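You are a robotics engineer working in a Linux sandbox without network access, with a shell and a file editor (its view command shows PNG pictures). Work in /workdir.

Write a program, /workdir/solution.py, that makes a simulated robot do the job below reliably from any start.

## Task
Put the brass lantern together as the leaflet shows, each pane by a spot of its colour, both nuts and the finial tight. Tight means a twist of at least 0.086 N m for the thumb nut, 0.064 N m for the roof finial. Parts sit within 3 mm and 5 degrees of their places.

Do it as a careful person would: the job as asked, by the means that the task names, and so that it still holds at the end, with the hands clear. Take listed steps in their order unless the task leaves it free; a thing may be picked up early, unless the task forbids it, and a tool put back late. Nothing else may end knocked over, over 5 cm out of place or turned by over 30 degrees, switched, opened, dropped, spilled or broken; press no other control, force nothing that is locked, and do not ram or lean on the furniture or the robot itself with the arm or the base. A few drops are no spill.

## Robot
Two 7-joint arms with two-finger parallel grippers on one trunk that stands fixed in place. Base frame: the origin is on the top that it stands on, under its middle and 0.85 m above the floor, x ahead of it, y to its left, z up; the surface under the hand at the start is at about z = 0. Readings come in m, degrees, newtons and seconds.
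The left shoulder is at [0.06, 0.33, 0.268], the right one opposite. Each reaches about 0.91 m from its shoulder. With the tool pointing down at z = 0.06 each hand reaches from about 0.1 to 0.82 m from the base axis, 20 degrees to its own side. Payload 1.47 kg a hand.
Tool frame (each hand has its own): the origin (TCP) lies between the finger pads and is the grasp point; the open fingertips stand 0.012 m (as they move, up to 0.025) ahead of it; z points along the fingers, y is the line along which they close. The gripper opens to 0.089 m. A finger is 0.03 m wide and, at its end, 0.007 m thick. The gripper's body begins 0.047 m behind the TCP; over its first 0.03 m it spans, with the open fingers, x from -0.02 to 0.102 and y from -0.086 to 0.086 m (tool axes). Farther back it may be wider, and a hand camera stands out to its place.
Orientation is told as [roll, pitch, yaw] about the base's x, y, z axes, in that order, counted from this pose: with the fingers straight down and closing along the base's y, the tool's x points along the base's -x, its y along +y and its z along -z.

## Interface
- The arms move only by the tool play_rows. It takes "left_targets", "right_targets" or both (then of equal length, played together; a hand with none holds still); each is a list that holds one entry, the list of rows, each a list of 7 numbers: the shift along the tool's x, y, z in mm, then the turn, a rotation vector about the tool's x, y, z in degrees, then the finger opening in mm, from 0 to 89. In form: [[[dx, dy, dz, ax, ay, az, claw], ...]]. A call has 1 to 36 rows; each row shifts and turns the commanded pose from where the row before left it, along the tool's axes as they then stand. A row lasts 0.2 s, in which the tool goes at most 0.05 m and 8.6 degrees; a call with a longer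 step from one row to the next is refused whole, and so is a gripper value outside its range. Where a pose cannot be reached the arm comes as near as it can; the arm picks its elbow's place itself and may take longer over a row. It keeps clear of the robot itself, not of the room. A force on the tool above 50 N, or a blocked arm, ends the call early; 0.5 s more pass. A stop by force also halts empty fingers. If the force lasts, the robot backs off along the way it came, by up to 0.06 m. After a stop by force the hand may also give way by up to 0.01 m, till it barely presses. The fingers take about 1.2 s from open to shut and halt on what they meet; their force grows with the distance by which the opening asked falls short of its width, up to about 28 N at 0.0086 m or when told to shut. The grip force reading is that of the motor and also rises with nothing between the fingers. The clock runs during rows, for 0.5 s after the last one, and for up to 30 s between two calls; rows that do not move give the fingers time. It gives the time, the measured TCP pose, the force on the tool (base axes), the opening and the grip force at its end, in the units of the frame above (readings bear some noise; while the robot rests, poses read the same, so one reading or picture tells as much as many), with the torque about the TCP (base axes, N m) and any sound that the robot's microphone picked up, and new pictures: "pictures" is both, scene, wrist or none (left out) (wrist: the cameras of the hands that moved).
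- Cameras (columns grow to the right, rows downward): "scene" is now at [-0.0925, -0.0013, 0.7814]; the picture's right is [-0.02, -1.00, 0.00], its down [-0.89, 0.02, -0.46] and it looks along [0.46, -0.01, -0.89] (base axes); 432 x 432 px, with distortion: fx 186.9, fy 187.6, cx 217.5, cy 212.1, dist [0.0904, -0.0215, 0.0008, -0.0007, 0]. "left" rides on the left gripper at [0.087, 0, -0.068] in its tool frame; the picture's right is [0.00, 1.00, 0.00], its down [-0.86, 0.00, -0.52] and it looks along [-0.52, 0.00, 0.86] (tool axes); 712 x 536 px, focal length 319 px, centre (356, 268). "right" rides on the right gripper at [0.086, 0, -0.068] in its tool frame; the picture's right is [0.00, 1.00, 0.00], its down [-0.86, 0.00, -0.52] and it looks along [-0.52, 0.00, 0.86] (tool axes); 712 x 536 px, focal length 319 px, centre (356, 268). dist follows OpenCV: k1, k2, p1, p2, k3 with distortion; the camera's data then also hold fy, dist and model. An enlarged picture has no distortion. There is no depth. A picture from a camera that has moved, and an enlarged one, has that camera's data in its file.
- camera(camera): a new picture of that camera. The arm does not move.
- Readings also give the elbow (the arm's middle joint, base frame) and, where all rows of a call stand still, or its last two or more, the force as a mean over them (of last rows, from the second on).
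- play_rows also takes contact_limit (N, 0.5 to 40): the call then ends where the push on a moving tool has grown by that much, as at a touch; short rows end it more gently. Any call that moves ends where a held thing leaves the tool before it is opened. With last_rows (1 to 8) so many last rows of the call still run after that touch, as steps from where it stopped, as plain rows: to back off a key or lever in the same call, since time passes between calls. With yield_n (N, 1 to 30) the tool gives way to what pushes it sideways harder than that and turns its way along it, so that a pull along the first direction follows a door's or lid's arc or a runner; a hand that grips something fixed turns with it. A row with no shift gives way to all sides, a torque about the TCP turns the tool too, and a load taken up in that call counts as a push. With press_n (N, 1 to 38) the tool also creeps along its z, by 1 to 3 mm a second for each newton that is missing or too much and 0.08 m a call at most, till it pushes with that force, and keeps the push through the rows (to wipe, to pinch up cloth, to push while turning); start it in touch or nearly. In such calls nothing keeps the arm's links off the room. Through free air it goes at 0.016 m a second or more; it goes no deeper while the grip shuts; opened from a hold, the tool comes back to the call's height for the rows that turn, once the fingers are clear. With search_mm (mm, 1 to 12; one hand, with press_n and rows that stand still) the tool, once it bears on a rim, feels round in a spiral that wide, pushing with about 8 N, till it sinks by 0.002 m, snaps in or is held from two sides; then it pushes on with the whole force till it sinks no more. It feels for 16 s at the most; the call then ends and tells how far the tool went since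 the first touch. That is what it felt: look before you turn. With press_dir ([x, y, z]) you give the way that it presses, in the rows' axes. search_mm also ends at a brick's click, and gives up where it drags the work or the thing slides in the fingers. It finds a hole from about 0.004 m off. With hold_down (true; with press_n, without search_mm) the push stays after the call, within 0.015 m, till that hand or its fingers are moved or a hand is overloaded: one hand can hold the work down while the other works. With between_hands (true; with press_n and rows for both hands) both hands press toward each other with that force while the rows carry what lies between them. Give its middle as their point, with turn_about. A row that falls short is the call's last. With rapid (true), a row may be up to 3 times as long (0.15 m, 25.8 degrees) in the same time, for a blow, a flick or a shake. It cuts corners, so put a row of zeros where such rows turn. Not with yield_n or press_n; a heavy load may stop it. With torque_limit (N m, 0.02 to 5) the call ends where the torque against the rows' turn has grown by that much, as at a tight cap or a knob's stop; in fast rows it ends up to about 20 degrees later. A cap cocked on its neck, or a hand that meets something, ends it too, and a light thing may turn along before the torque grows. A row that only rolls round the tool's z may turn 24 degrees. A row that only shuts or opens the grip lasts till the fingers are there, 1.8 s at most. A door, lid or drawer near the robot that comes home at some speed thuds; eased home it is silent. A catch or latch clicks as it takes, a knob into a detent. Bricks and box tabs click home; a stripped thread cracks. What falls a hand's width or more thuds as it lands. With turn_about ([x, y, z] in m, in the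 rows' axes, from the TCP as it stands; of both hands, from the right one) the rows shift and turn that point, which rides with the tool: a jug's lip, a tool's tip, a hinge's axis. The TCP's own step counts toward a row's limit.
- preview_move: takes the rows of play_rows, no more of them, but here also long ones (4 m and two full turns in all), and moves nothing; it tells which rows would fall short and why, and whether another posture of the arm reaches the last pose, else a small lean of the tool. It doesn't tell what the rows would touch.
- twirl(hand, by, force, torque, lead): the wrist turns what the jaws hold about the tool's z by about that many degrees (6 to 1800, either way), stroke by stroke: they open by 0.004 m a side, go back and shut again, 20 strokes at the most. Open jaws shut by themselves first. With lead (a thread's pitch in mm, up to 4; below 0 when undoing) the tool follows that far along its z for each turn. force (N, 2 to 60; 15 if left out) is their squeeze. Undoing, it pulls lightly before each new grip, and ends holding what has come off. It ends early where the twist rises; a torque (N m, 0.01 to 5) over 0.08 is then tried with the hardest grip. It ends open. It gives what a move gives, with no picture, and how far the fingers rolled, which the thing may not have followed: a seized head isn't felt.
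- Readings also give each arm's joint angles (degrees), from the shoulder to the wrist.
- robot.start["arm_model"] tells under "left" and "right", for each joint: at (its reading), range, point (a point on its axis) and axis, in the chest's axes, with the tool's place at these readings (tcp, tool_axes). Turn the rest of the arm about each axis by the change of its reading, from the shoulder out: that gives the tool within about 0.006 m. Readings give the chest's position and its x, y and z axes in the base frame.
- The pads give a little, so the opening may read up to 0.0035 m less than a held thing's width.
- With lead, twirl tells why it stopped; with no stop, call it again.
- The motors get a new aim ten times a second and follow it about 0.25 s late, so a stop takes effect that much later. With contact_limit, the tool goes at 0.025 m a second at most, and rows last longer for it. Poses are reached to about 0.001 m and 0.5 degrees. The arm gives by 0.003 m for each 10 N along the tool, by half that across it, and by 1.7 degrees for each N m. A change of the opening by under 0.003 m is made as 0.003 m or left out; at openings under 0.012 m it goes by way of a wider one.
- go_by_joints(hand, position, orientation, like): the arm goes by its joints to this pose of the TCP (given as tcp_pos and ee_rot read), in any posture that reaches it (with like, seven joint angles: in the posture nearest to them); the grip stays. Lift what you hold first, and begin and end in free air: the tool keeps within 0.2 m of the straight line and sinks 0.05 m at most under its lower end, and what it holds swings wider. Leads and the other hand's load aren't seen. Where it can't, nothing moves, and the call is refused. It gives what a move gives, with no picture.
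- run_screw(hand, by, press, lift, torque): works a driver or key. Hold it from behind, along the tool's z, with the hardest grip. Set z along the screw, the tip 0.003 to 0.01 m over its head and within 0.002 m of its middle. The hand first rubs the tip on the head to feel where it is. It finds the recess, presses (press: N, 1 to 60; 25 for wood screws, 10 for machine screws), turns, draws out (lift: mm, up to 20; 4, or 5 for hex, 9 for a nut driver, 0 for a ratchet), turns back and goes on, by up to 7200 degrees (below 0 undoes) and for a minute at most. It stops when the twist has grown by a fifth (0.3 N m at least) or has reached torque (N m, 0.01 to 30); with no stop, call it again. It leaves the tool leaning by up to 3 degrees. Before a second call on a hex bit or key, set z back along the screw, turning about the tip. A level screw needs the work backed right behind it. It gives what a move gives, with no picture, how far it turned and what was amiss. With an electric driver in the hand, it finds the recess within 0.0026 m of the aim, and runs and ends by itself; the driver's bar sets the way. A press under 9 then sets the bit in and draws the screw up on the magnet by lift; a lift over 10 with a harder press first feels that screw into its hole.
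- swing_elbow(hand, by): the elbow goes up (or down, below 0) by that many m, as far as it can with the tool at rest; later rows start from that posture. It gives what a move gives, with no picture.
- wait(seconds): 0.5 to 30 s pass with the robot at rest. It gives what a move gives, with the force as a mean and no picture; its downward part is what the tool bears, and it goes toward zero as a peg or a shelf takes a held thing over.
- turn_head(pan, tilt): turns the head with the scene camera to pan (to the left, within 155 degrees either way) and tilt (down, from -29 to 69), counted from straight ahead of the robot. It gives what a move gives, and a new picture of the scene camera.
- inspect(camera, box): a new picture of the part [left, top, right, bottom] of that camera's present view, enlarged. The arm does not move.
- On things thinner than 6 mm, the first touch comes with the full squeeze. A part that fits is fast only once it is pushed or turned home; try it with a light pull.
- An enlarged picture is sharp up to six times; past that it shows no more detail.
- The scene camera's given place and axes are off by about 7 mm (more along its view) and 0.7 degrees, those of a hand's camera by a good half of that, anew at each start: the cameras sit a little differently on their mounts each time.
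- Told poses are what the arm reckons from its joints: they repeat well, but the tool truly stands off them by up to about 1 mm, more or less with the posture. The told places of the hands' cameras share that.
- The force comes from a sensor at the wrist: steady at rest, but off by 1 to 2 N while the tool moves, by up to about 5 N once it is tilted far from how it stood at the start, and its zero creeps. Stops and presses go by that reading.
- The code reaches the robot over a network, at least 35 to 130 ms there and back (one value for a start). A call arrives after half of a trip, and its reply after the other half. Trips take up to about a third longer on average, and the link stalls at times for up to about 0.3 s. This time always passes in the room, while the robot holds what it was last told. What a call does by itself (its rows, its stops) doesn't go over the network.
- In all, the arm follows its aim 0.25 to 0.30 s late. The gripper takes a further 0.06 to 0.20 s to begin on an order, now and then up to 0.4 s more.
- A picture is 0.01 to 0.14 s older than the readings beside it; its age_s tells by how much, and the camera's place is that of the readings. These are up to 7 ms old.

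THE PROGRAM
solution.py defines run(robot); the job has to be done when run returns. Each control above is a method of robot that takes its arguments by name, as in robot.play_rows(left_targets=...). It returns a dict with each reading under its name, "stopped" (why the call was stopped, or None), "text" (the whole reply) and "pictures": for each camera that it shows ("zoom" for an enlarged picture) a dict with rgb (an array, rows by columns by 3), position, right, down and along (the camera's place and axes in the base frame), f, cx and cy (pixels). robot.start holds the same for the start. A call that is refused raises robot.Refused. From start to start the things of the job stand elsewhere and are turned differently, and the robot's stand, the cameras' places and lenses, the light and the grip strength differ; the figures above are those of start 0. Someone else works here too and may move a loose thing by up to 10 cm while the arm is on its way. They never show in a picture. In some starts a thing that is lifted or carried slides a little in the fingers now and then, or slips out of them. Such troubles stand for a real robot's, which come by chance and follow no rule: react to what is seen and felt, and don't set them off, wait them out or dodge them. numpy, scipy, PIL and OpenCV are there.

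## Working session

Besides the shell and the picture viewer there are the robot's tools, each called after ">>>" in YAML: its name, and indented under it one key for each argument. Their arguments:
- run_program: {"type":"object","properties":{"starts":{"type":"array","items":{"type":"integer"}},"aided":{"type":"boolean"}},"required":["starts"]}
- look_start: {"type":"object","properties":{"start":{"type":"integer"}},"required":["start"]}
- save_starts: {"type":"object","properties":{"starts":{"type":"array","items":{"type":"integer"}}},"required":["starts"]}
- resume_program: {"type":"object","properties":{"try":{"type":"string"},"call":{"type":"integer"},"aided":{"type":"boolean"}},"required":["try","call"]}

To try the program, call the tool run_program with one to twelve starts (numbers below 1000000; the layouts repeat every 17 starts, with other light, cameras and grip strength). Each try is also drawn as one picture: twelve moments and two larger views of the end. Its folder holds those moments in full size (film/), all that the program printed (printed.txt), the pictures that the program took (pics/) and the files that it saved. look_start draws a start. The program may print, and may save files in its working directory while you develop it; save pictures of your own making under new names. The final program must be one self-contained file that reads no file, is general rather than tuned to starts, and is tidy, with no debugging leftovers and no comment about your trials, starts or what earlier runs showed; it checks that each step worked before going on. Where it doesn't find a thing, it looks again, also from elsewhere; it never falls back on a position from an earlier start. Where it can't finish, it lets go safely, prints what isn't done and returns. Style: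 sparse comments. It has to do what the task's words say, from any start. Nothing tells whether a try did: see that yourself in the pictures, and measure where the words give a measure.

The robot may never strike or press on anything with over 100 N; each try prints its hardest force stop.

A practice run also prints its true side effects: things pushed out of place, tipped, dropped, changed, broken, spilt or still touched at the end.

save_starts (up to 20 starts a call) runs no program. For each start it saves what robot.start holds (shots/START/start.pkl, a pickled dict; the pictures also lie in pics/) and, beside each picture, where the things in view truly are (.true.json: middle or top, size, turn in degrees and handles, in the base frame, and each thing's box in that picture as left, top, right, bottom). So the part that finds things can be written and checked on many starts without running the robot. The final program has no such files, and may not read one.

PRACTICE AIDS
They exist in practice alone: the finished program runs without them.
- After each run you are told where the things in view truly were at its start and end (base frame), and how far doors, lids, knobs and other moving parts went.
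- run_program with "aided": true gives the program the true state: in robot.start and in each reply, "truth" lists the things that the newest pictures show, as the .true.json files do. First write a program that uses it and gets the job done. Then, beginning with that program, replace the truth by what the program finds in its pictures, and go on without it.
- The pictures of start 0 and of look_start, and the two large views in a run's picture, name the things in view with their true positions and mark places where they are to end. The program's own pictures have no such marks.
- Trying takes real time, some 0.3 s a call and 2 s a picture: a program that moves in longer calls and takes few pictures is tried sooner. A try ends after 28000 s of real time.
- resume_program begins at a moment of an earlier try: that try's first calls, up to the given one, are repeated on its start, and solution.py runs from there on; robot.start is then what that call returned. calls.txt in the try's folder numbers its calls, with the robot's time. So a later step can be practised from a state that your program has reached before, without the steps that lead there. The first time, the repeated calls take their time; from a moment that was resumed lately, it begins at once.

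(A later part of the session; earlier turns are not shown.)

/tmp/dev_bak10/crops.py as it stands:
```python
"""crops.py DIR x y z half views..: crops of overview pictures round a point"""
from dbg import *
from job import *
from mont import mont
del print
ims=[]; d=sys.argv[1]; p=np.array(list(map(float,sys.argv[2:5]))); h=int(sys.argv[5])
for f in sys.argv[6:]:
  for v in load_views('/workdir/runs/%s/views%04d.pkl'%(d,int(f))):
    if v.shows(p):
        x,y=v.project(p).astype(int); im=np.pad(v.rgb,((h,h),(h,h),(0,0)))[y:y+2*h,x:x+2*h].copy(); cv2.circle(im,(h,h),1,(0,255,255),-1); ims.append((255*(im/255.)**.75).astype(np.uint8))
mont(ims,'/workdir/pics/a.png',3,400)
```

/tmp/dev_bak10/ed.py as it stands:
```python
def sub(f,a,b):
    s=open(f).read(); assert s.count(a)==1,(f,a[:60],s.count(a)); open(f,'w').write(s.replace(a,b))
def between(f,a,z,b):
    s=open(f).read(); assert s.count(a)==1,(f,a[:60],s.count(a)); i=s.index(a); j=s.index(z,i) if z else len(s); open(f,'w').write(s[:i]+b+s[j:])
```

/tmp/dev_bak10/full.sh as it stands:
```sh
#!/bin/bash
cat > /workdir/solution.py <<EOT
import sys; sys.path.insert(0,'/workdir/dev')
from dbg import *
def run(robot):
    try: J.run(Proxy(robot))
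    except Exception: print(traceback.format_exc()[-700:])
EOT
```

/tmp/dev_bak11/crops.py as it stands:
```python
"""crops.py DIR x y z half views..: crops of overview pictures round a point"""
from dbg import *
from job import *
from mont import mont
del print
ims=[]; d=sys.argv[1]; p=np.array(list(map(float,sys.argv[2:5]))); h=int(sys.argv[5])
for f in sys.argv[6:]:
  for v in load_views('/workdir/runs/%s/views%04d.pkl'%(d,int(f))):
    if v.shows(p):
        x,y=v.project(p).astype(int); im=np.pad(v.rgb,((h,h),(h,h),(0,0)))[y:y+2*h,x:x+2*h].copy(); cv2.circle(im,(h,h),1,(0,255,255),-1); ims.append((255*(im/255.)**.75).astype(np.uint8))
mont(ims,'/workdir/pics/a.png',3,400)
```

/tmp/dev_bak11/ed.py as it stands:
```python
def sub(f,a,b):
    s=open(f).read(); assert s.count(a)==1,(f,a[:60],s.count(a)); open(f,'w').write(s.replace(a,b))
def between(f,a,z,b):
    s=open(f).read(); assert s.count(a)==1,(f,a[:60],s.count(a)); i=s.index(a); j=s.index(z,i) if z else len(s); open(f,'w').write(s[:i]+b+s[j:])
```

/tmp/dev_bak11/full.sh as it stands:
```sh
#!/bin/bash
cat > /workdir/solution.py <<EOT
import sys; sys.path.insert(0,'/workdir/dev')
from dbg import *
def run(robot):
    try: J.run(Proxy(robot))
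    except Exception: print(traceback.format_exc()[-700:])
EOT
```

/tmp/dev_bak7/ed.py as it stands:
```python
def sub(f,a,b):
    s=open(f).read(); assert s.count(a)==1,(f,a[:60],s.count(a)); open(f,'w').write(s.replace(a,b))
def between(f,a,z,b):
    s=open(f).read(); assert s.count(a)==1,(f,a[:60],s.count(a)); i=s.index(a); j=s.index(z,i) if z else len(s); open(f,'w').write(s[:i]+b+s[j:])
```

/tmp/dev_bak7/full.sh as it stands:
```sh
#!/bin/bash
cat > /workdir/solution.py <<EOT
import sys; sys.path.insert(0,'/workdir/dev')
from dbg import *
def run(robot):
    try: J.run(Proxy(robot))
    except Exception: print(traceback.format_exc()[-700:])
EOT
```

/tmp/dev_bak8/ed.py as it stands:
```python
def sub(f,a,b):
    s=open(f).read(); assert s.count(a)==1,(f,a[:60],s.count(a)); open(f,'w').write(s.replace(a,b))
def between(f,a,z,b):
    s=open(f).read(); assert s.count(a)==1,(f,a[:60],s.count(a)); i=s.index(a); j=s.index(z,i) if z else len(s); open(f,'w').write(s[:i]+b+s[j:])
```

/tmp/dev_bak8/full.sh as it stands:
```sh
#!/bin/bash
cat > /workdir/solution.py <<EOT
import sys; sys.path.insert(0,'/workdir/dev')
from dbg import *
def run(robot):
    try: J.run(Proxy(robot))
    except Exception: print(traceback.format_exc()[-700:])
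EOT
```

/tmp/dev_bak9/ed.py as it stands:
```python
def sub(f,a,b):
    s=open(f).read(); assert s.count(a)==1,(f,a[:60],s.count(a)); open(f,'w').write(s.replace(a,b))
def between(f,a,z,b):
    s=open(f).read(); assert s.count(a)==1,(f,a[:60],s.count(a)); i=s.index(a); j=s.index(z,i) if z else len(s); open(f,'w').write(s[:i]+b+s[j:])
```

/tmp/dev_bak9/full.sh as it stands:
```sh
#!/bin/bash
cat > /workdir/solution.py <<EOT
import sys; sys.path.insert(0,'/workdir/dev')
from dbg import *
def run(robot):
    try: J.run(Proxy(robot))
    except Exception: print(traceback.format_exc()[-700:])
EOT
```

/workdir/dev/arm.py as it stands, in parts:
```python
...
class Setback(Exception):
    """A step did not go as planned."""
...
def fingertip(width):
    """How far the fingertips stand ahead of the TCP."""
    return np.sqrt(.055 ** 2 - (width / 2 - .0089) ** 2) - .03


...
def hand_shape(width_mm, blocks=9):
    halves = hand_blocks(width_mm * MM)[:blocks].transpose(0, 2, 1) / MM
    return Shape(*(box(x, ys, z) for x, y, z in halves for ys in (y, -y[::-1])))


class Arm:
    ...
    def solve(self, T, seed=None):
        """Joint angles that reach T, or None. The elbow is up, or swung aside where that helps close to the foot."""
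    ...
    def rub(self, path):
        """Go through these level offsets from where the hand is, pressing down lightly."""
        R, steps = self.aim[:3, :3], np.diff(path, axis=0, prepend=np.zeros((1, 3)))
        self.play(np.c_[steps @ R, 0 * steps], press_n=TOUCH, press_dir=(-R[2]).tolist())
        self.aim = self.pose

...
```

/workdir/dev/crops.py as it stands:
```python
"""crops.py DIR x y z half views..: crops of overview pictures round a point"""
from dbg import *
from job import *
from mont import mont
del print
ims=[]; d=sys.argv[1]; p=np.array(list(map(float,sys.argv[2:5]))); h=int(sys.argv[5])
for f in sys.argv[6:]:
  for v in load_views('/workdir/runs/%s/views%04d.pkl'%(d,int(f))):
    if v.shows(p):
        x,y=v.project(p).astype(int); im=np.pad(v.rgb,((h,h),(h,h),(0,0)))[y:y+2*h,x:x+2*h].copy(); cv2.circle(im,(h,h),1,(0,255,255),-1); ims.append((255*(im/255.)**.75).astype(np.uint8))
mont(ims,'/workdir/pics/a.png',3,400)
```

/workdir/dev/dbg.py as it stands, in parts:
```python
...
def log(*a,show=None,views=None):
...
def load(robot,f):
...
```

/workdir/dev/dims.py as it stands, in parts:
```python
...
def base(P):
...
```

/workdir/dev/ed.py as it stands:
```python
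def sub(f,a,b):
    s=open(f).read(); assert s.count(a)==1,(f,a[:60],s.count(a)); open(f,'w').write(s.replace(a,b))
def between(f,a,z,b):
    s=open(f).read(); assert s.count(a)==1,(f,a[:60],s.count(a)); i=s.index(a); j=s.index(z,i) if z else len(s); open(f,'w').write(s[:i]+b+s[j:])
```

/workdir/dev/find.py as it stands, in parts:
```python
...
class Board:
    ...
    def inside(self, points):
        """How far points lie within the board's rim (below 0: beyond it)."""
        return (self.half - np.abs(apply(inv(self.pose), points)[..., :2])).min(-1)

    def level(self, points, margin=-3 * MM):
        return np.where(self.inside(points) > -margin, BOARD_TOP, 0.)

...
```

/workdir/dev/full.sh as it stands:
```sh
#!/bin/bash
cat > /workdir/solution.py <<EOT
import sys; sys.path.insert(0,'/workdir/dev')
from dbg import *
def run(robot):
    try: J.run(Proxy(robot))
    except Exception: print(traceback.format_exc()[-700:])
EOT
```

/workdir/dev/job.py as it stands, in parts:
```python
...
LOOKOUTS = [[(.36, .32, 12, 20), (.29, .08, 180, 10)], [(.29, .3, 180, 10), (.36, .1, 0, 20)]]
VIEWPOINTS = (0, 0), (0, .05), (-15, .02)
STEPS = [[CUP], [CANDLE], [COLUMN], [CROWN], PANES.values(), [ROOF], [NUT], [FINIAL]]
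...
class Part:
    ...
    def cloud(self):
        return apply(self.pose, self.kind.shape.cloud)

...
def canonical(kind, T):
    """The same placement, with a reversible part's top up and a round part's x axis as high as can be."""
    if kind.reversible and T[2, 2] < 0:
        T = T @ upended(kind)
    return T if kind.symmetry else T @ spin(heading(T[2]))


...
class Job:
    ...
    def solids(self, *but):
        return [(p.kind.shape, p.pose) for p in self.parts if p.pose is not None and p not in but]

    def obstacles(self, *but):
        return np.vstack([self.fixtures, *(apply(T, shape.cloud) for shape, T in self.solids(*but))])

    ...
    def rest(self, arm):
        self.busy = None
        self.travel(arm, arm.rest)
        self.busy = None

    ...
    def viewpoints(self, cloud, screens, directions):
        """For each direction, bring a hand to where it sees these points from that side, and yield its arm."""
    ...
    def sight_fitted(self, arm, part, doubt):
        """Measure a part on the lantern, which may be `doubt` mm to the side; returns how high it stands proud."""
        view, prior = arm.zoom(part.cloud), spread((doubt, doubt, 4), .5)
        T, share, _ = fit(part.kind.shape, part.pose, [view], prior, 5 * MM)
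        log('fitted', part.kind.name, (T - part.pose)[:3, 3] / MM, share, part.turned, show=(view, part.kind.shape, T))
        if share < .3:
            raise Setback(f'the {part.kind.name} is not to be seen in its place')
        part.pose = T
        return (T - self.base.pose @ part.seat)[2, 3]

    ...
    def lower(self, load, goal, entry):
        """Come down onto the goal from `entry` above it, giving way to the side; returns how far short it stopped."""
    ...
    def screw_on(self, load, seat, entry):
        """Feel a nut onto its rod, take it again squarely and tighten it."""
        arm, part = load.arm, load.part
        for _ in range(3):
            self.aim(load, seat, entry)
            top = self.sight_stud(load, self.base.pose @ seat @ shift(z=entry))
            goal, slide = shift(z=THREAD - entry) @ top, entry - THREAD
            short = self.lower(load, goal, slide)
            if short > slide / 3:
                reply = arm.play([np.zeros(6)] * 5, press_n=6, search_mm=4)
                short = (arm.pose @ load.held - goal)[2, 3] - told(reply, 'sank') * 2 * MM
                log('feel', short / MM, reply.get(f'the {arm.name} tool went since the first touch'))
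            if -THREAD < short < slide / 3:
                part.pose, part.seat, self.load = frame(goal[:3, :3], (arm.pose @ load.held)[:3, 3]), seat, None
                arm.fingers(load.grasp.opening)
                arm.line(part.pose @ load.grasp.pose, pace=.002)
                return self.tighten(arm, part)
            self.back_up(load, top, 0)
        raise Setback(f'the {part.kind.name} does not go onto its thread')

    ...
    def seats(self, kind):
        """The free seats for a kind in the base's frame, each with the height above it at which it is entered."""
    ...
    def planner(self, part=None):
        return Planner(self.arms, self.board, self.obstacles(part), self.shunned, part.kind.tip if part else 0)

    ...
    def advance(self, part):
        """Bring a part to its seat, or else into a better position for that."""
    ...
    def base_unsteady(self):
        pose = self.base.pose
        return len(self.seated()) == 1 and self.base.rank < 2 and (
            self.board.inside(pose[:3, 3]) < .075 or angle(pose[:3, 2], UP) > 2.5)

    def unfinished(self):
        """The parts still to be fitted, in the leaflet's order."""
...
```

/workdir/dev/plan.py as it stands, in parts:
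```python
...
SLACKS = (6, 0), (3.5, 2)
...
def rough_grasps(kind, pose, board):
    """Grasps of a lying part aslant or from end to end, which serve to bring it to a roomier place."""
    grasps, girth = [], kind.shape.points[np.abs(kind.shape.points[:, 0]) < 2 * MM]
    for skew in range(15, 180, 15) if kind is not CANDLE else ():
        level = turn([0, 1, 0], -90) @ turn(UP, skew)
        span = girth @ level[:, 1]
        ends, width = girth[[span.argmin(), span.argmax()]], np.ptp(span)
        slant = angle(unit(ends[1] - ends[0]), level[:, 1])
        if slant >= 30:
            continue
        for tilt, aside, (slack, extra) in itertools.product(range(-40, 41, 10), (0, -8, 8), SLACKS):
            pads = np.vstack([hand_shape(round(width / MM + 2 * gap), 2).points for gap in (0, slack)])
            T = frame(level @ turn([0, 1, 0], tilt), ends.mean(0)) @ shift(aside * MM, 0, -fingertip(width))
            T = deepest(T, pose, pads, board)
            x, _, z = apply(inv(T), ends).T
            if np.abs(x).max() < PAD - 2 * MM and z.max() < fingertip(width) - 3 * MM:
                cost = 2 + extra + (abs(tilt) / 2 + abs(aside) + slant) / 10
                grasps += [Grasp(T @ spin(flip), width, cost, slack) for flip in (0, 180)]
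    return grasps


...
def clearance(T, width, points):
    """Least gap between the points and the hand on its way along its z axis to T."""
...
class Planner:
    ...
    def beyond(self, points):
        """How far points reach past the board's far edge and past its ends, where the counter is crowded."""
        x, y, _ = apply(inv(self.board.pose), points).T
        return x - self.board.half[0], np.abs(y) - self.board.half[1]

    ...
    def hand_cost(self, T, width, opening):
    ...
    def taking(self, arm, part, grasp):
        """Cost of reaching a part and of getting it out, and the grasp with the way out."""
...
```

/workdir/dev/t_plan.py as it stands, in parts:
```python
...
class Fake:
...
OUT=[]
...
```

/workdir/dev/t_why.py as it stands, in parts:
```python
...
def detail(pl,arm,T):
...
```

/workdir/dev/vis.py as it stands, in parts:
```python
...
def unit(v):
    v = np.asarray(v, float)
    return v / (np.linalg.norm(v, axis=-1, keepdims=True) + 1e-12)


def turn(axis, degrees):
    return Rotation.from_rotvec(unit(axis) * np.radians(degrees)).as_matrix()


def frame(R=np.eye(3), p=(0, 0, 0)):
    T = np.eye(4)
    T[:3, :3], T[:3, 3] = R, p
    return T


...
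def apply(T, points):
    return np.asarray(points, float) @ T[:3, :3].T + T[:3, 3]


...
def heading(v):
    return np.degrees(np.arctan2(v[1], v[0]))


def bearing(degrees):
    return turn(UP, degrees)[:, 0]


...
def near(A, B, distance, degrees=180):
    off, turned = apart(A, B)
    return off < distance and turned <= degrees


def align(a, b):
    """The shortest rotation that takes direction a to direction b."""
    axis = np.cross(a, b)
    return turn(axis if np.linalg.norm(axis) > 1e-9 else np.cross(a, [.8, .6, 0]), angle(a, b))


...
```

```bash
cd /workdir; grep -B6 -A6 -E "639 setback|744 setback" runs/054_start95/log.txt | cut -c1-260; grep -B5 -A3 -E "655 setback" runs/054_start96/log.txt | cut -c1-360;  grep -h "fitted" runs/054*/log.txt | awk '{print $3,$6,$7,$8}' | tr '\n' ';'; head -4 runs/054_start87/log.txt | cut -c1-250; cat dev/t_why.py
```

```text
629/1445 stud [-1.4 -0.2 0.0] 0.7457 #84
631/1448 lowered [-0.6959 -0.2921 0.6159] -0.6163 [0.2000 0.2000 0.8000] 
634/1503 twirl [0.3577 -0.0097 0.1598] 0.032 {'stopped': None, 't': 1503.2, 'fingers rolled': 900.0, 'strokes': 6} 
635/1564 twirl [0.3575 -0.0098 0.1565] 0.032 {'stopped': None, 't': 1564.2, 'fingers rolled': 900.0, 'strokes': 7} 
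636/1601 twirl [0.3577 -0.0097 0.1548] 0.0312 {'stopped': 'the twist at the wrist rose to the torque asked for', 't': 1601.3, 'fingers rolled': 386.0, 'strokes': 5} 
639/1604 fitted nut [-0.0618 -0.1528 -0.2882] 0.2981 2186 #85
639 setback: the nut is not to be seen in its place 
667/1649 search [] 
S667
680/1675 fitted nut [-0.1568 0.8204 -0.2457] 0.6664 2186 #86
683/1699 twirl [0.3571 -0.0102 0.1567] 0.032 {'stopped': 'the twist at the wrist rose to the torque asked for', 't': 1699.2, 'fingers rolled': 10.0, 'strokes': 2} 
686/1702 fitted nut [0.4 1.1 -0.1] 0.3663 2196 #87
S686
--
736/1829 hold finial [-1.0 -0.1 -0.7 0.3 -0.2 -0.0] 0.4662 0.0288 #93
738/1831 lantern roof [0.2944 0.0068 0.1116] d [-0.2 -0.0 -0.1 0.1 -0.1 0.1] 0.5349 #94
739/1831 stud [0.2307 -0.0186 0.0027] 0.4429 #95
741/1834 lowered [0.3 0.0 -2.2] 2.222 [0.0000 0.2000 -0.1000] 
742/1852 feel -0.183 [-0.0006 -0.0023 0.0004] 
744/1856 short [("right joints allow a turn about the tool's z of", [140.0, -220.0])] [51.2 -11.4 3.7 131.3 0.6 60.8 38.5] [0.2902 -0.0004 0.2141] [0.2938 0.0045 0.2186] [-1.1 -0.6 0.3] 
744 setback: the arm fell short 
773/1906 search [] 
S773
777/1912 fitted finial [0.4 1.7 -0.1] 0.4233 0 #96
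780/1980 twirl [0.2950 0.0058 0.2153] 0.0424 {'stopped': None, 't': 1979.6, 'fingers rolled': 900.0, 'strokes': 7} 
781/2044 twirl [0.2953 0.0060 0.2128] 0.0424 {'stopped': None, 't': 2043.8, 'fingers rolled': 900.0, 'strokes': 7} 
782/2082 twirl [0.2951 0.0060 0.2119] 0.0424 {'stopped': 'the twist at the wrist rose to the torque asked for', 't': 2081.5, 'fingers rolled': 368.0, 'strokes': 5} 
649/1542 lantern roof [0.2929 0.0086 0.1109] d [-1.4 -0.0 0.1 -0.0 0.1 0.7] 0.4049 #89
650/1542 stud [-0.4841 -0.4522 0.0559] 0.598 #90
652/1547 lowered [0.0 0.1 -5.5] 5.521 [-0.3000 -0.4000 0.5000] 
653/1564 feel 0.3262 [-0.0027 0.0037 -0.0003] 
655/1567 short [("right joints allow a turn about the tool's z of", [200.0, -150.0])] [53.6 5.4 4.0 122.4 -0.6 52.5 -26.9] [0.3138 0.0689 0.1590] [0.3121 0.0737 0.1626] [1.5 1.0 0.3] 
655 setback: the arm fell short 
684/1614 lantern moved [0.2920 0.0116 0.0118] 0.4024 
684/1614 search [] 
S684
nut 0.5074] 0.4087 2208;nut 0.7251] 0.6204 2173;finial 0.4796] 0.5284 2149;finial -0.9931] 0.6119 2149;nut 0.3] 0.7093 2173;nut 0.8] 0.5514 2208;base 0.0745] 0.6492 0;nut -0.6161] 0.587 2164;nut 0.0807] 0.6172 2202;nut 0.7162] 0.4096 2202;nut 0.2907] 0.5964 2172;finial -0.6273] 0.4284 2145;finial -0.0] 0.5318 2145;nut 0.7] 0.6912 2172;nut 0.0] 0.5931 2202;nut -0.4312] 0.4597 2166;nut 1.3] 0.6824 2209;finial -0.0908] 0.5369 2140;nut 0.0491] 0.6163 2156;nut -0.5508] 0.6729 2173;finial -0.9923] 0.5617 2163;finial 0.0931] 0.5435 2163;nut -0.4] 0.6983 2173;nut -0.1] 0.602 2156;nut 0.2812] 0.5016 2163;nut -0.7566] 0.6167 2184;nut -0.6529] 0.7173 2206;finial -0.3713] 0.5723 2152;finial 0.2] 0.614 2152;nut 0.6359] 0.6855 2206;nut 0.1224] 0.5803 2184;base 0.0847] 0.6878 0;nut 0.6736] 0.5235 2202;nut 0.0998] 0.6714 2172;finial 0.3890] 0.5544 2141;base 0.4300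] 0.6333 0;nut -0.2669] 0.7498 2212;nut 0.0396] 0.705 2181;finial 0.0641] 0.6397 2174;finial -0.5744] 0.5232 2174;nut 0.0617] 0.5311 2212;nut -0.2864] 0.6803 2181;base -0.3186] 0.664 0;nut -1.2] 0.6774 2203;nut -0.0708] 0.3997 2188;finial -1.3] 0.4893 2169;base 0.1889] 0.6476 0;nut 0.3] 0.5507 2202;nut -0.2882] 0.2981 2186;nut -0.2457] 0.6664 2186;nut -0.1] 0.3663 2196;finial -0.1] 0.4233 0;finial -0.0705] 0.4676 2168;finial -0.3] 0.4883 2168;nut -0.1491] 0.6661 2196;nut 0.2494] 0.465 2202;base 0.3] 0.5911 0;nut 0.5757] 0.3375 2172;nut 5.8] 0.5567 0;nut -0.1038] 0.5484 2192;finial 0.1467] 0.4116 2155;44/77 calib right [2.6 3.2 8.6 -0.0 -0.4 -0.2] [0.2930 0.0168 0.0123] [0.27 0.44 0.59 0.2] 5.667 
44 setback: the base did not stay in place 
83/139 calib right [0.6 4.5 10.6 -0.1 0.0 0.0] [0.2916 0.0149 0.0121] [0.63 0.62 0.6 0.58] 2.656 
100/169 calib left [-2.1 1.6 -5.7 0.1 0.1 0.1] [0.2924 0.0139 0.0121] [0.7 0.68 0.67 0.72] 1.434 
"""t_why.py LAYOUT: runs the offline plan to the first setback, pickles the state to /tmp/fail_L.pkl"""
import sys
L=sys.argv[1:]; sys.argv=sys.argv[:1]
from t_plan import *
import dbg
def detail(pl,arm,T):
    low=arm.solve(T)
    if low is None: return 'nolow'
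    def rm(T,j):
        links=arm.links(j); far,aside=pl.beyond(links); hand=apply(T,hand_shape(60).points)
        own=np.linalg.norm(np.c_[(hand-arm.shoulder)[:,:2],np.maximum(.2-hand[:,2],0)],axis=1)
        d=dict(gr=(links[:,2]-np.interp(aside,[0,.05],[BOARD_TOP,CLUTTER])).min()-LINK,ob=pl.tree.query(links)[0].min()-LINK,far=(np.interp(links[:,2],[.17,.27],[.065,FAR_LIMIT])-far).min()-LINK,
          oth=arm.others.query(arm.links(j))[0].min()-LINK-.11,own=own.min()-.08,oh=arm.others.query(hand)[0].min()-.1,j4=(j[3]-.7)/10,j4b=(3.05-j[3])/8)
        return ','.join('%s%.0f'%(k,v*1e3) for k,v in d.items() if v<0)
    back=T@shift(z=-STANDOFF); mid=arm.solve(back,low)
    s='L:'+rm(T,low)
    if mid is None: return s+' nomid'
    s+=' M:'+rm(back,mid)
    for P,j in ((T,low),(back,mid)):
        w=arm.way_up(P,j,pl.height)
        if not w:
            Q=shift(z=max(pl.height-P[2,3],0))@P; h=arm.solve(Q,j); s+=' noup(%s)'%('ik' if h is None else rm(Q,h))
        else: s+=' U:'+rm(*w)
    return s+' =%.1f'%pl.reach(arm,T)[0]
def why(job,part,gs,pose=None):
    pl=job.planner(part); pose=part.pose if pose is None else pose
    for g in gs:
        T=pose@g.pose
        corners=np.vstack([apply(T,hand_shape(round(w/MM)).points) for w in (g.width,g.opening)])
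        print(g.slope,T[:3,2].round(2),'yaw%.0f'%heading(-T[:3,0]),'gr%.1f obs%.1f ft%.0f far%.0f hc%.1f'%(1e3*(corners[:,2]-pl.board.level(corners,0)).min(),1e3*clearance(T,g.opening,pl.obstacles),1e3*clearance(T,g.opening,pl.feet)-60,1e3*pl.beyond(corners)[0].max(),pl.hand_cost(T,g.width,g.opening)),[detail(pl,a,T) for a in job.arms])
if __name__=='__main__':
  J.PATIENCE=1
  for f in L:
    job=load(Fake(),'states/state%04d.pkl'%int(f)); job.parts=[p for p in job.parts if p.pose is not None]
    job.assemble(); dbg.ST['calls']=9000+int(f); 
    import os; os.chdir('/tmp'); dbg.save(job); os.chdir('/workdir/dev')
    print([ (p.kind.name,p.pose[:3,3],p.pose[:3,2]) for p in job.unfinished()][:3], job.board.pose[:2,3], job.board.half, job.base.pose[:3,3])
```

```bash
cd /workdir/dev; head -4 ../runs/054_start86/log.txt | cut -c1-330; grep -n -E "finial|search" ../runs/054_start86/log.txt | head -8 | cut -c1-200; cat t_plan.py; cat > t_z.py <<'E'
import sys; sys.argv=sys.argv[:1]
from t_why import *
job=load(Fake(),'../runs/054_start86/state0689.pkl')
p=job.unfinished()[0]; print(p.kind.name,p.pose[:3,3],p.pose[:3,2],job.board.pose[:2,3],job.board.half, job.busy.name)
real=J.Job.travel
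def travel(self,arm,T,load=None):
    j=arm.solve(T); print('travel',arm.name,T[:3,3],T[:3,2],heading(-T[:3,0]),None if j is None else np.degrees(j).round(), detail(self.planner(),arm,T), self.planner().height)
J.Job.travel=travel
for arm in job.viewpoints(p.cloud,job.solids(p),(unit(p.pose[:3,2]*[1,1,0]),-unit(p.pose[:3,2]*[1,1,0]))): pass
E
python t_z.py; python crops.py 054_start90 .423 -.132 .01 60 views0661 2>&1 | tail -1; ls ../runs/054_start90/views*
```

```text
44/73 calib right [5.1 -0.3 -4.2 -0.0 -0.0 -0.1] [0.3400 -0.0979 0.0120] [0.69 0.68 0.67 0.66] 1.281 
61/102 calib left [-3.6 -1.8 7.4 -0.1 -0.2 -0.1] [0.3403 -0.0990 0.0122] [0.64 0.62 0.59 0.59] 1.842 
61/102 search [('roof', ([0.392, -0.414, 0.046], 7, 42)) ('finial', ([0.116, -0.434, 0.014], 92, -121)) ('nut', ([0.387, -0.241, 0.023], 85, -87)) ('nut', ([0.295, -0.284, 0.023], 89, 121))] 
61/102 board [0.2828 -0.0865] [0.1192 0.3670] [blue red green blue red green] 
3:61/102 search [('roof', ([0.392, -0.414, 0.046], 7, 42)) ('finial', ([0.116, -0.434, 0.014], 92, -121)) ('nut', ([0.387, -0.241, 0.023], 85, -87)) ('nut', ([0.295, -0.284, 0.023], 89, 121))] 
185:638/1390 search [('nut', ([0.306, -0.284, 0.023], 88, 120))] 
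208:717/1715 search [] 
211:746/1765 search [] 
214:775/1818 search [] 
217:804/1869 search [] 
220:833/1922 search [] 
223:862/1973 search [] 
from dbg import *
import job as J
from job import *
del print
class Fake:
    Refused=Exception; start=None
OUT=[]
def lg(*a,**k):
    if a[0]=='plan seat':
        if VERB or a[-1]>1 or a[-3]>9: OUT.append('%s:%s%s$%.0f'%(a[1],a[2][0],'/%.0f'%a[-1] if a[-1]>1 else '',a[-3]))
    elif a[0]=='plan move': OUT.append('MOVE(%s %s %s z%.2f->%.0f,%.0f %s $%.0f)'%(a[1],a[2][0],a[3],a[4][2],*a[5][:2]*1e3,'up' if abs(a[6][2])>.7 else 'lie',a[7]))
    elif a[0]=='plan base': OUT.append('BASE(%s %.0f,%.0f)'%(a[1][0],*a[2][:2]*1e3))
builtins.log=lg; VERB=0
LAST=[0]
def pick(self,arm,part,grasp,views=()): self.busy=arm; LAST[0]=grasp; return Load(arm,part,grasp)
def insert(self,load,seat,entry): p=load.part; p.seat=seat; p.pose=self.base.pose@seat; p.tight=True
def set_down(self,load,goal):
    part=load.part
    if .8 < goal[2, 2] < .999 and part.kind.lean: goal = self.board.rest(part.kind, align(goal[:3, 2], UP) @ goal[:3, :3], goal[:2, 3])
    part.pose = canonical(part.kind, goal)
def drag(self,part,arm,T,step): part.pose=step@part.pose; OUT.append('DRAG(%s %s %s)'%(part.kind.name,arm.name,(step[:2,3]*1e3).round()))
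Job.drag=drag; Job.pick=pick; Job.insert=Job.screw_on=insert; Job.set_down=set_down; Job.examine=lambda s,p:[]; Job.sight_lantern=Job.search=Job.overview=lambda *a:None
J.PATIENCE=4
for f in sys.argv[1:]:
    job=load(Fake(),'states/state%04d.pkl'%int(f) if f.isdigit() else f); OUT.clear(); t=time.process_time()
    job.parts=[p for p in job.parts if p.pose is not None]
    job.assemble(); print(f,'%.0fs'%(time.process_time()-t),' '.join(OUT),[p.kind.name for p in job.unfinished()] or '',flush=True)
finial [ 0.1271 -0.4152  0.0154] [-0.513  -0.8574 -0.0414] [ 0.2828 -0.0865] [0.1192 0.367 ] right
travel left [ 0.1168 -0.4321  0.2761] [ 0.  0. -1.] -0.0 None nolow 0.2761369486307723
travel left [ 0.1168 -0.4321  0.2761] [ 0.  0. -1.] -0.0 None nolow 0.2761369486307723
ValueError: invalid literal for int() with base 10: 'views0661'
../runs/054_start90/views0060.pkl
../runs/054_start90/views0494.pkl
../runs/054_start90/views0661.pkl
../runs/054_start90/views0697.pkl
../runs/054_start90/views0734.pkl
../runs/054_start90/views0769.pkl
../runs/054_start90/views0806.pkl
../runs/054_start90/views0841.pkl
../runs/054_start90/views0878.pkl
../runs/054_start90/views0915.pkl
../runs/054_start90/views0954.pkl
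```

```bash
cd /workdir/dev; python - <<'E'
from ed import *
sub('job.py',"VIEWPOINTS = (0, 0), (0, .05), (-15, .02)","VIEWPOINTS = (0, 0), (0, .05), (-15, .02), (0, .1), (0, .15)")
sub('plan.py',"itertools.product(range(-40, 41, 10), (0, -8, 8), SLACKS)","itertools.product(range(-40, 41, 10), (0, -8, 8, -12, 12), SLACKS)")
sub('job.py',"        if share < .3:\n            raise Setback(f'the {part.kind.name} is not to be seen","        if share < .25:\n            raise Setback(f'the {part.kind.name} is not to be seen")
sub('job.py',"""            short = self.lower(load, goal, slide)
            if short > slide / 3:
""","""            short = self.lower(load, goal, slide)
            if short > slide / 3:
                arm.rub(np.zeros((5, 3)))
                short = (arm.pose @ load.held - goal)[2, 3]
                log('pressed', short / MM)
            if short > slide / 3:
""")
E
python t_z.py; time python t_plan.py ../runs/054_start86/state0689.pkl ../runs/054_start90/state0697.pkl; sed -n 1,75p find.py
```

```text
finial [ 0.1271 -0.4152  0.0154] [-0.513  -0.8574 -0.0414] [ 0.2828 -0.0865] [0.1192 0.367 ] right
travel right [ 0.1168 -0.5821  0.2761] [ 0.  0. -1.] 89.99999999999999 [-77. -45.   0. 146.   0.  79.  13.] L: M: U: U: =0.4 0.2761369486307723
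travel right [ 0.2467 -0.3571  0.2761] [ 0.  0. -1.] -149.99999999999997 [ -8. -61.   0. 153.   0.  88. -38.] L: M: U: U: =0.9 0.2761369486307723
../runs/054_start86/state0689.pkl 32s MOVE(finial r 35 z-0.78->317,-424 up $19) 
697 setback: there is no way to take the nut
697 setback: there is no way to take the nut
697 setback: there is no way to take the nut
697 setback: there is no way to take the nut
697 setback: there is no way to take the nut
../runs/054_start90/state0697.pkl 11s  ['nut', 'finial']
from parts import *

# ---------------------------------------------------------------- finding things

CELL = 1.5 * MM
AREA = np.array([[.03, -.66], [.57, .66]])
GRID = np.stack(np.meshgrid(*(np.arange(a, b, CELL) for a, b in AREA.T), indexing='ij'), -1)


def white_of(view):
    """Log colour of the grey counter, which makes up much of an overview."""
    tones = np.log(view.rgb[::3, ::3].reshape(-1, 3) + 4.)
    tones = tones[(tones[:, 1] > np.log(70)) & (tones.max(1) < np.log(245))]
    warmth = tones[:, 0] - tones[:, 2]
    grey = tones[np.abs(warmth - np.percentile(warmth, 25)) < .06]
    return np.median(grey - grey[:, 1:2], axis=0)


def paints(view, white):
    """Masks of the kit's materials, by colour ratios that shadows leave alone."""
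    rgb = cv2.GaussianBlur(view.rgb.astype(np.float32), (0, 0), 1.)
    r, g, b = (np.log(rgb + 4) - white.astype(np.float32)).transpose(2, 0, 1)
    gold, warmth = g - b - .8 * (r - g), r - b
    masks = dict(brass=(gold > .4) & (r > g) & (r - g < .75), red=(r - g > .4) & (gold < 0),
                 green=(g - r > .06) & (g - b > .12), blue=(b - g > .12) & (b - r > .1),
                 wood=(gold > .08) & (gold < .4) & (warmth > .4))
    for colour in COLOURS:
        masks[colour] &= rgb.min(2) < 150
    wax = (warmth < .42) & (gold > .05) & (gold < .25) & (rgb[..., 1] > 50)
    masks['wax'] = cv2.morphologyEx(wax.astype(np.uint8), cv2.MORPH_OPEN, np.ones((5, 5), np.uint8)) > 0
    masks['ground'] = masks['wood'] | (np.abs(warmth) < .12) & (np.abs(gold) < .05) & (rgb[..., 1] < 200)
    return masks


def silhouette(canvas, shape, T, to_pixels):
    for points, faces in shape.solids:
        if faces:
            hull = cv2.convexHull((to_pixels(apply(T, points)) * 8).clip(-1e5, 1e5).round().astype(np.int32))
            cv2.fillConvexPoly(canvas, hull, 1, shift=3)
    return canvas


def from_above(view, image, z):
    """The image as it falls on the level z, with rows along x and columns along y."""
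    at = view.project(np.dstack([GRID[::8, ::8], np.full(GRID[::8, ::8].shape[:2], z)]))
    rows, columns = np.nonzero(((at > -200) & (at < view.size + 200)).all(2))
    if len(rows) < 20:
        return np.zeros(GRID.shape[:2], np.float32)
    H = cv2.findHomography(np.c_[columns, rows] * 8., at[rows, columns])[0]
    return cv2.warpPerspective(image.astype(np.float32), H, GRID.shape[1::-1],
                               flags=cv2.INTER_LINEAR | cv2.WARP_INVERSE_MAP)


class Board:
    """The wooden board; its frame has x across it and y along it."""

    def __init__(self, views):
        wood = np.max([from_above(view, view.masks['wood'], BOARD_TOP) for view in views], axis=0) > .5
        wood = cv2.morphologyEx(wood.astype(np.uint8), cv2.MORPH_OPEN, np.ones((7, 7), np.uint8))
        labels = cv2.connectedComponents(cv2.dilate(wood, np.ones((15, 15), np.uint8)))[1] * wood
        cells = GRID[labels == np.bincount(labels[labels > 0], minlength=1).argmax()]
        corners = cv2.boxPoints(cv2.minAreaRect(cells.astype(np.float32)))
        across = min(corners[1] - corners[0], corners[2] - corners[1], key=np.linalg.norm)
        R = turn(UP, heading(across * np.sign(across[0])))
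        low, high = np.percentile(cells @ R[:2, :2], [.3, 99.7], axis=0)
        self.half = (high - low) / 2 + MM
        self.pose = frame(R, R @ np.r_[(low + high) / 2, 0])

    def inside(self, points):
        """How far points lie within the board's rim (below 0: beyond it)."""
        return (self.half - np.abs(apply(inv(self.pose), points)[..., :2])).min(-1)

    def level(self, points, margin=-3 * MM):
        return np.where(self.inside(points) > -margin, BOARD_TOP, 0.)

real	0m43.840s
user	0m43.653s
sys	0m0.148s
```

```bash
cd /workdir/dev; cat > t_z.py <<'E'
import sys; sys.argv=sys.argv[:1]
from t_why import *
job=load(Fake(),'../runs/054_start90/state0697.pkl')
p=job.unfinished()[0]; print(p.kind.name,apply(p.pose,p.kind.middle),p.pose[:3,2],job.board.pose[:2,3],job.board.half, job.busy.name, job.board.inside(p.cloud).max(), p.cloud[:,2].min())
gs=rough_grasps(p.kind,p.pose,job.board); print(len(gs))
pl=job.planner(p)
for g in gs:
    T=p.pose@g.pose
    if g.slack==3.5 or 1:
        c=pl.hand_cost(T,g.width,g.opening)
        if c<np.inf: print('%.1f %.1f w%.1f'%(g.cost,c,g.width*1e3),T[:3,2].round(2),T[:3,0].round(2),[detail(pl,a,T) for a in job.arms[1:]], pl.taking(job.arms[1],p,g)[0])
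E
python t_z.py | cut -c1-170 | head -40; python crops.py 054_start90 .423 -.132 .01 60 661 2>&1 | tail -1
```

```text
nut [ 0.423  -0.1318  0.01  ] [-0.0997 -0.9949  0.0134] [0.2925 0.015 ] [0.1195 0.367 ] right -0.0004385561284864087 -0.0005573805761399826
64
```

View /workdir/runs/054_start90/o081.jpg

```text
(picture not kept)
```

```bash
cd /workdir/dev; cat > t_z.py <<'E'
import sys; sys.argv=sys.argv[:1]
from t_why import *
job=load(Fake(),'../runs/054_start90/state0697.pkl')
p=job.unfinished()[0]
gs=rough_grasps(p.kind,p.pose,job.board); print(len(gs))
pl=job.planner(p)
for g in gs[::2]:
    T=p.pose@g.pose
    corners=np.vstack([apply(T,hand_shape(round(w/MM)).points) for w in (g.width,g.opening)])
    print('%.1f w%.1f s%.1f'%(g.cost,g.width*1e3,g.slack),T[:3,2].round(2),T[:3,1].round(2),(T[:3,3]+T[:3,2]*fingertip(g.width)).round(4),'gr%.1f obs%.1f far%.0f'%(1e3*(corners[:,2]-pl.board.level(corners,0)).min(),1e3*clearance(T,g.opening,pl.obstacles),1e3*pl.beyond(corners)[0].max()))
E
python t_z.py | cut -c1-170 | head -40
```

```text
64
4.3 w28.7 s6.0 [-0.31 -0.15 -0.94] [-0.41  0.91 -0.01] [ 0.4106 -0.1351  0.0085] gr1.5 obs0.0 far123
6.3 w28.7 s3.5 [-0.31 -0.15 -0.94] [-0.41  0.91 -0.01] [ 0.4106 -0.1351  0.0085] gr1.5 obs0.0 far123
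4.8 w28.7 s6.0 [-0.46 -0.22 -0.86] [-0.41  0.91 -0.01] [ 0.4107 -0.135   0.0106] gr1.5 obs0.0 far153
6.8 w28.7 s3.5 [-0.46 -0.22 -0.86] [-0.41  0.91 -0.01] [ 0.4107 -0.135   0.0106] gr1.5 obs0.0 far153
5.3 w28.7 s6.0 [-0.59 -0.27 -0.76] [-0.41  0.91 -0.01] [ 0.411  -0.1349  0.0121] gr-9.8 obs0.0 far179
4.8 w28.3 s6.0 [-0.34 -0.07 -0.94] [-0.16  0.99 -0.01] [ 0.4098 -0.1329  0.0083] gr1.5 obs0.7 far118
6.8 w28.3 s3.5 [-0.34 -0.07 -0.94] [-0.16  0.99 -0.01] [ 0.4098 -0.1329  0.0083] gr1.5 obs0.6 far118
5.3 w28.3 s6.0 [-0.49 -0.09 -0.86] [-0.16  0.99 -0.01] [ 0.4096 -0.1329  0.0098] gr1.5 obs1.1 far150
7.3 w28.3 s3.5 [-0.49 -0.09 -0.86] [-0.16  0.99 -0.01] [ 0.4096 -0.1329  0.0098] gr1.5 obs1.1 far150
6.2 w28.3 s6.0 [-0.64 -0.11 -0.76] [-0.16  0.99 -0.01] [ 0.4051 -0.1336  0.0121] gr1.5 obs0.0 far173
8.2 w28.3 s3.5 [-0.64 -0.11 -0.76] [-0.16  0.99 -0.01] [ 0.4051 -0.1336  0.0121] gr1.5 obs0.0 far173
6.2 w28.3 s6.0 [ 0.6  -0.24 -0.76] [ 0.35  0.94 -0.01] [ 0.4402 -0.1371  0.0121] gr-6.4 obs0.0 far49
8.2 w28.3 s3.5 [ 0.6  -0.24 -0.76] [ 0.35  0.94 -0.01] [ 0.4402 -0.1371  0.0121] gr-6.4 obs0.0 far48
4.8 w28.3 s6.0 [-0.32  0.11 -0.94] [ 0.35  0.94 -0.01] [ 0.4187 -0.129   0.0083] gr1.4 obs2.6 far131
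6.8 w28.3 s3.5 [-0.32  0.11 -0.94] [ 0.35  0.94 -0.01] [ 0.4187 -0.129   0.0083] gr1.4 obs2.7 far131
5.3 w28.3 s6.0 [-0.47  0.17 -0.87] [ 0.35  0.94 -0.01] [ 0.4185 -0.1289  0.0097] gr1.5 obs3.4 far161
7.3 w28.3 s3.5 [-0.47  0.17 -0.87] [ 0.35  0.94 -0.01] [ 0.4185 -0.1289  0.0097] gr1.5 obs3.7 far161
6.2 w28.3 s6.0 [-0.6   0.22 -0.77] [ 0.35  0.94 -0.01] [ 0.4142 -0.1273  0.012 ] gr1.5 obs1.8 far183
8.2 w28.3 s3.5 [-0.6   0.22 -0.77] [ 0.35  0.94 -0.01] [ 0.4142 -0.1273  0.012 ] gr1.5 obs2.4 far183
4.3 w28.7 s6.0 [-0.28  0.19 -0.94] [ 0.58  0.81 -0.01] [ 0.4197 -0.1268  0.0079] gr1.5 obs0.5 far129
6.3 w28.7 s3.5 [-0.28  0.19 -0.94] [ 0.58  0.81 -0.01] [ 0.4197 -0.1268  0.0079] gr1.5 obs0.3 far129
4.7 w28.7 s6.0 [-0.28  0.19 -0.94] [ 0.58  0.81 -0.01] [ 0.4163 -0.1244  0.0079] gr1.5 obs0.0 far126
6.7 w28.7 s3.5 [-0.28  0.19 -0.94] [ 0.58  0.81 -0.01] [ 0.4163 -0.1244  0.0079] gr1.5 obs0.0 far126
4.8 w28.7 s6.0 [-0.41  0.28 -0.87] [ 0.58  0.81 -0.01] [ 0.4196 -0.1267  0.0096] gr1.5 obs0.5 far156
6.8 w28.7 s3.5 [-0.41  0.28 -0.87] [ 0.58  0.81 -0.01] [ 0.4196 -0.1267  0.0096] gr1.5 obs0.7 far156
5.2 w28.7 s6.0 [-0.41  0.28 -0.87] [ 0.58  0.81 -0.01] [ 0.4159 -0.1241  0.0098] gr-9.0 obs0.0 far152
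7.2 w28.7 s3.5 [-0.41  0.28 -0.87] [ 0.58  0.81 -0.01] [ 0.4159 -0.1241  0.0098] gr1.5 obs0.0 far152
5.3 w28.7 s6.0 [-0.52  0.37 -0.77] [ 0.58  0.81 -0.01] [ 0.4201 -0.1271  0.0119] gr1.5 obs0.7 far179
7.3 w28.7 s3.5 [-0.52  0.37 -0.77] [ 0.58  0.81 -0.01] [ 0.4201 -0.1271  0.0119] gr1.5 obs1.8 far179
5.7 w28.7 s6.0 [-0.52  0.37 -0.77] [ 0.58  0.81 -0.01] [ 0.4159 -0.124   0.0119] gr-9.2 obs0.0 far175
7.7 w28.7 s3.5 [-0.52  0.37 -0.77] [ 0.58  0.81 -0.01] [ 0.4159 -0.124   0.0119] gr-9.6 obs0.0 far175
7.8 w27.1 s3.5 [-0.22  0.25 -0.94] [ 0.77  0.63 -0.01] [ 0.4214 -0.1251  0.008 ] gr1.5 obs0.0 far120
```

```bash
cd /workdir/dev; python - <<'E'
from ed import *
sub('plan.py',"""        ends, width = girth[[span.argmin(), span.argmax()]], np.ptp(span)
""","""        ends = np.array([girth[np.abs(span - end) < .1 * MM].mean(0) for end in (span.min(), span.max())])
        width = np.ptp(span)
""")
E
python t_plan.py ../runs/054_start90/state0697.pkl; cat > t_mc.py <<'E'
"""t_mc.py SEED N: random hemmed-in places for round parts; offline plan"""
import sys; seed,N=map(int,sys.argv[1:3]); ONLY=[int(x) for x in sys.argv[3:]]; sys.argv=sys.argv[:1]
from t_plan import *
J.PATIENCE=1; J.print=lambda *a:None
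def case(i):
    rng=np.random.default_rng(i); L=rng.integers(17)
    job=load(Fake(),'states/state%04d.pkl'%L); job.parts=[p for p in job.parts if p.pose is not None]
    for p in job.parts: p.turned=0
    kind=[NUT,NUT,FINIAL,FINIAL,CUP,CANDLE,COLUMN,COLUMN][rng.integers(8)]
    if job.base_unsteady():
        job.base.pose=frame(align(job.base.pose[:3,2],UP)@job.base.pose[:3,:3],apply(job.board.pose,(0,0,BOARD_TOP)))
        job.parts=[p for p in job.parts if p is job.base or p.kind in(NUT,FINIAL) or not near(p.pose,job.base.pose,.11)]
        job.parts=[p for p in job.parts if p is job.base or not near(p.pose,job.base.pose,.1)]
    mine=[p for p in job.parts if p.kind is kind]
    if not mine: return None
    part=mine[rng.integers(len(mine))]
    for step in STEPS:
        if kind in step: break
        for p in job.parts:
            if p.kind in step and job.seats(p.kind): p.seat=job.seats(p.kind)[0][0]; p.pose=job.base.pose@p.seat; p.tight=True
    tree=cKDTree(job.obstacles(part)); c0=apply(part.pose,kind.middle)
    def place(xy,R):
        T=job.board.rest(kind,R,xy); T[:2,3]+=xy-apply(T,kind.middle)[:2]; cl=apply(T,kind.shape.cloud); ins=job.board.inside(cl); m=job.board.inside(apply(T,kind.middle))
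        ok=tree.query(cl)[0].min()>1.5*MM and (m>.008 or ins.max()<-.0005) and job.board.pose[0,3]-.2<cl[:,0].min() and cl[:,0].max()<job.board.pose[0,3]+.165
        ok=ok and all(np.linalg.norm(cl[:,:2]-a.shoulder[:2],axis=1).min()>.075 for a in job.arms) and np.linalg.norm(xy-job.base.pose[:2,3])>.08
        ok=ok and not(cl[:,0].max()>job.board.pose[0,3]+.13 and cl[:,1].max()>job.board.pose[1,3]+.08) and abs(xy[1]-job.board.pose[1,3])<.46
        return T if ok else None
    for _ in range(200):
        xy=c0[:2]+bearing(rng.uniform(0,360))[:2]*.1*np.sqrt(rng.uniform()); yaw=rng.uniform(0,360); R=turn(UP,yaw)@turn([0,1,0],-90)
        if (T:=place(xy,R)) is not None: break
    else: return None
    roll=rng.uniform()<.7
    for _ in range(40*roll):
        xy=xy+bearing(yaw+90)[:2]*.002
        if (P:=place(xy,R)) is None: break
        T=P
    part.pose=canonical(kind,T); part.rank=-5
    return job,part,L
if __name__=='__main__':
  for i in ONLY or range(seed,seed+N):
    if not (c:=case(i)): continue
    job,part,L=c; OUT.clear(); t=time.process_time(); m=apply(part.pose,part.kind.middle); ax=heading(part.pose[:3,2])
    try:
        for _ in range(7):
            if part.seat is None: job.advance(part)
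    except Setback as e: OUT.append('FAIL')
    print(i,'L%d'%L,part.kind.name,(m*1e3).round(),'ax%.0f'%ax,'in%.0f'%(job.board.inside(m)*1e3),'%.0fs'%(time.process_time()-t),' '.join(OUT),'' if part.seat is not None else 'NOTDONE',flush=True)
E
(timeout 550 python t_mc.py 0 100 > /tmp/mc0.txt 2>&1 &) ; timeout 550 python t_mc.py 1000 100 > /tmp/mc1.txt 2>&1; wc -l /tmp/mc?.txt; grep -h NOTDONE /tmp/mc?.txt | cut -c1-220; tail -n2 /tmp/mc?.txt | cut -c1-200
```

```text
../runs/054_start90/state0697.pkl 91s MOVE(nut r None z-0.98->234,154 lie $34) MOVE(nut r 15 z-0.97->233,188 up $7) MOVE(finial r None z-0.89->204,137 lie $18) MOVE(finial l 30 z-0.87->363,-152 up $7) 
Still running in the background as job /tmp/bash_jobs.1000/6370cf824a68 (pid 14179).
```

```bash
cat /tmp/bash_jobs.1000/6370cf824a68/stdout | tail -30; cut -c1-150 /tmp/mc0.txt | head -20
```

```text
../runs/054_start90/state0697.pkl 91s MOVE(nut r None z-0.98->234,154 lie $34) MOVE(nut r 15 z-0.97->233,188 up $7) MOVE(finial r None z-0.89->204,137 lie $18) MOVE(finial l 30 z-0.87->363,-152 up $7) 
  23 /tmp/mc0.txt
  15 /tmp/mc1.txt
  38 total
4 L12 column [298. 176.  20.] ax39 in104 7s FAIL NOTDONE
9 L7 column [182. 296.  20.] ax78 in14 4s FAIL NOTDONE
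14 L2 column [234. 252.  20.] ax51 in61 4s FAIL NOTDONE
21 L5 column [198. 272.  20.] ax47 in25 3s FAIL NOTDONE
==> /tmp/mc0.txt <==
22 L13 finial [ 249. -441.   26.] ax55 in9 16s MOVE(finial r 35 z-0.82->333,-390 up $10) 
23 L0 candle [288. 372.  23.] ax-139 in12 35s MOVE(candle l None z-0.87->176,115 lie $20) MOVE(candle l 35 z-0.82->369,350 up $12) 

==> /tmp/mc1.txt <==
1013 L2 column [249. 189.  20.] ax76 in76 21s MOVE(column r None z-1.00->181,102 lie $19) MOVE(column l 35 z-0.82->213,121 up $8) 
1014 L10 finial [ 119. -242.   14.] ax-74 in-56 41s MOVE(finial r None z-0.77->325,-270 lie $26) MOVE(finial r 30 z-0.87->335,-282 up $8) 
0 L14 candle [359. 233.  23.] ax-174 in50 28s MOVE(candle l None z-1.00->180,15 lie $16) MOVE(candle l 35 z-0.82->205,29 up $10) 
1 L8 cup [251. 135.  29.] ax162 in78 14s MOVE(cup r 20 z-0.94->203,158 up $13) 
2 L14 finial [ 213. -442.   26.] ax57 in9 24s MOVE(finial r 30 z-0.85->325,-391 up $13) 
3 L13 nut [ 324. -222.   22.] ax-122 in86 9s MOVE(nut l 10 z-0.98->223,60 up $10) 
4 L12 column [298. 176.  20.] ax39 in104 7s FAIL NOTDONE
5 L11 column [303. 286.  20.] ax55 in99 7s MOVE(column l 35 z-0.82->343,341 up $14) 
7 L16 candle [282. 258.  23.] ax-99 in43 26s MOVE(candle l None z-0.98->176,44 lie $20) MOVE(candle l 30 z-0.87->201,28 up $9) 
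8 L12 finial [ 266. -398.   26.] ax104 in54 48s MOVE(finial r None z-0.87->341,-415 lie $17) MOVE(finial r 30 z-0.87->342,-403 up $9) 
9 L7 column [182. 296.  20.] ax78 in14 4s FAIL NOTDONE
10 L13 column [378. 263.  20.] ax123 in21 11s MOVE(column l 35 z-0.80->203,30 up $15) 
11 L2 nut [ 384. -191.   22.] ax-127 in28 14s MOVE(nut l 10 z-0.98->362,-149 up $10) 
12 L10 finial [ 183. -262.   26.] ax-115 in9 53s MOVE(finial r None z-0.85->244,169 lie $19) MOVE(finial l 35 z-0.82->365,-152 up $9) 
13 L15 column [323. 327.  20.] ax-1 in89 26s MOVE(column r None z-0.98->181,153 lie $30) MOVE(column l 35 z-0.82->344,392 up $9) 
14 L2 column [234. 252.  20.] ax51 in61 4s FAIL NOTDONE
15 L15 candle [217. 507.  11.] ax171 in-75 22s MOVE(candle l 35 z-0.80->344,392 up $18) 
16 L9 cup [ 322. -109.   29.] ax-130 in89 29s MOVE(cup r None z-1.00->204,124 lie $23) MOVE(cup l 30 z-0.85->345,339 up $14) 
17 L12 column [108. 142.   8.] ax-103 in-63 25s MOVE(column r None z-0.98->169,19 lie $16) MOVE(column l 35 z-0.82->342,237 up $10) 
18 L15 finial [ 139. -228.   14.] ax-150 in-33 48s MOVE(finial r None z-0.85->323,-261 lie $20) MOVE(finial r 30 z-0.87->323,-248 up $6) 
19 L10 finial [ 232. -239.   26.] ax-158 in57 39s MOVE(finial r None z-0.85->244,169 lie $20) MOVE(finial l 35 z-0.82->365,-152 up $9) 
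20 L15 finial [ 127. -247.   14.] ax8 in-45 15s MOVE(finial r 35 z-0.80->323,-248 up $12) 
```

```bash
cd /workdir/dev; python - <<'E'
from ed import *
sub('t_mc.py',"""        if kind in step: break
        for p in job.parts:
            if p.kind in step and job.seats(p.kind): p.seat=job.seats(p.kind)[0][0]; p.pose=job.base.pose@p.seat; p.tight=True
""","""        for p in job.parts:
            if p.kind in step and p is not part and job.seats(p.kind): p.seat=job.seats(p.kind)[0][0]; p.pose=job.base.pose@p.seat; p.tight=True
        if kind in step: break
""")
sub('t_mc.py',"""            if part.seat is None: job.advance(part)
""","""            if part.seat is None and not (part.moves and not OUT[-1].startswith('DRAG')): job.advance(part)
""")
sub('t_mc.py',"'' if part.seat is not None else 'NOTDONE'","'NOTDONE'*('FAIL' in OUT)")
E
(timeout 560 python t_mc.py 100 200 > /tmp/mc0.txt 2>&1 &) ; timeout 560 python t_mc.py 1100 200 > /tmp/mc1.txt 2>&1; wc -l /tmp/mc?.txt; grep -h NOTDONE /tmp/mc?.txt | cut -c1-220; grep -h -E '\$(3|4|5)[0-9]' /tmp/mc?.txt | cut -c1-200
```

```text
  31 /tmp/mc0.txt
  29 /tmp/mc1.txt
  60 total
1121 L3 nut [443.  51.  10.] ax168 in-31 19s MOVE(nut l None z-0.98->323,-254 lie $34) 
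```

```bash
cd /workdir; bash dev/full.sh
```

```text
(no output)
```

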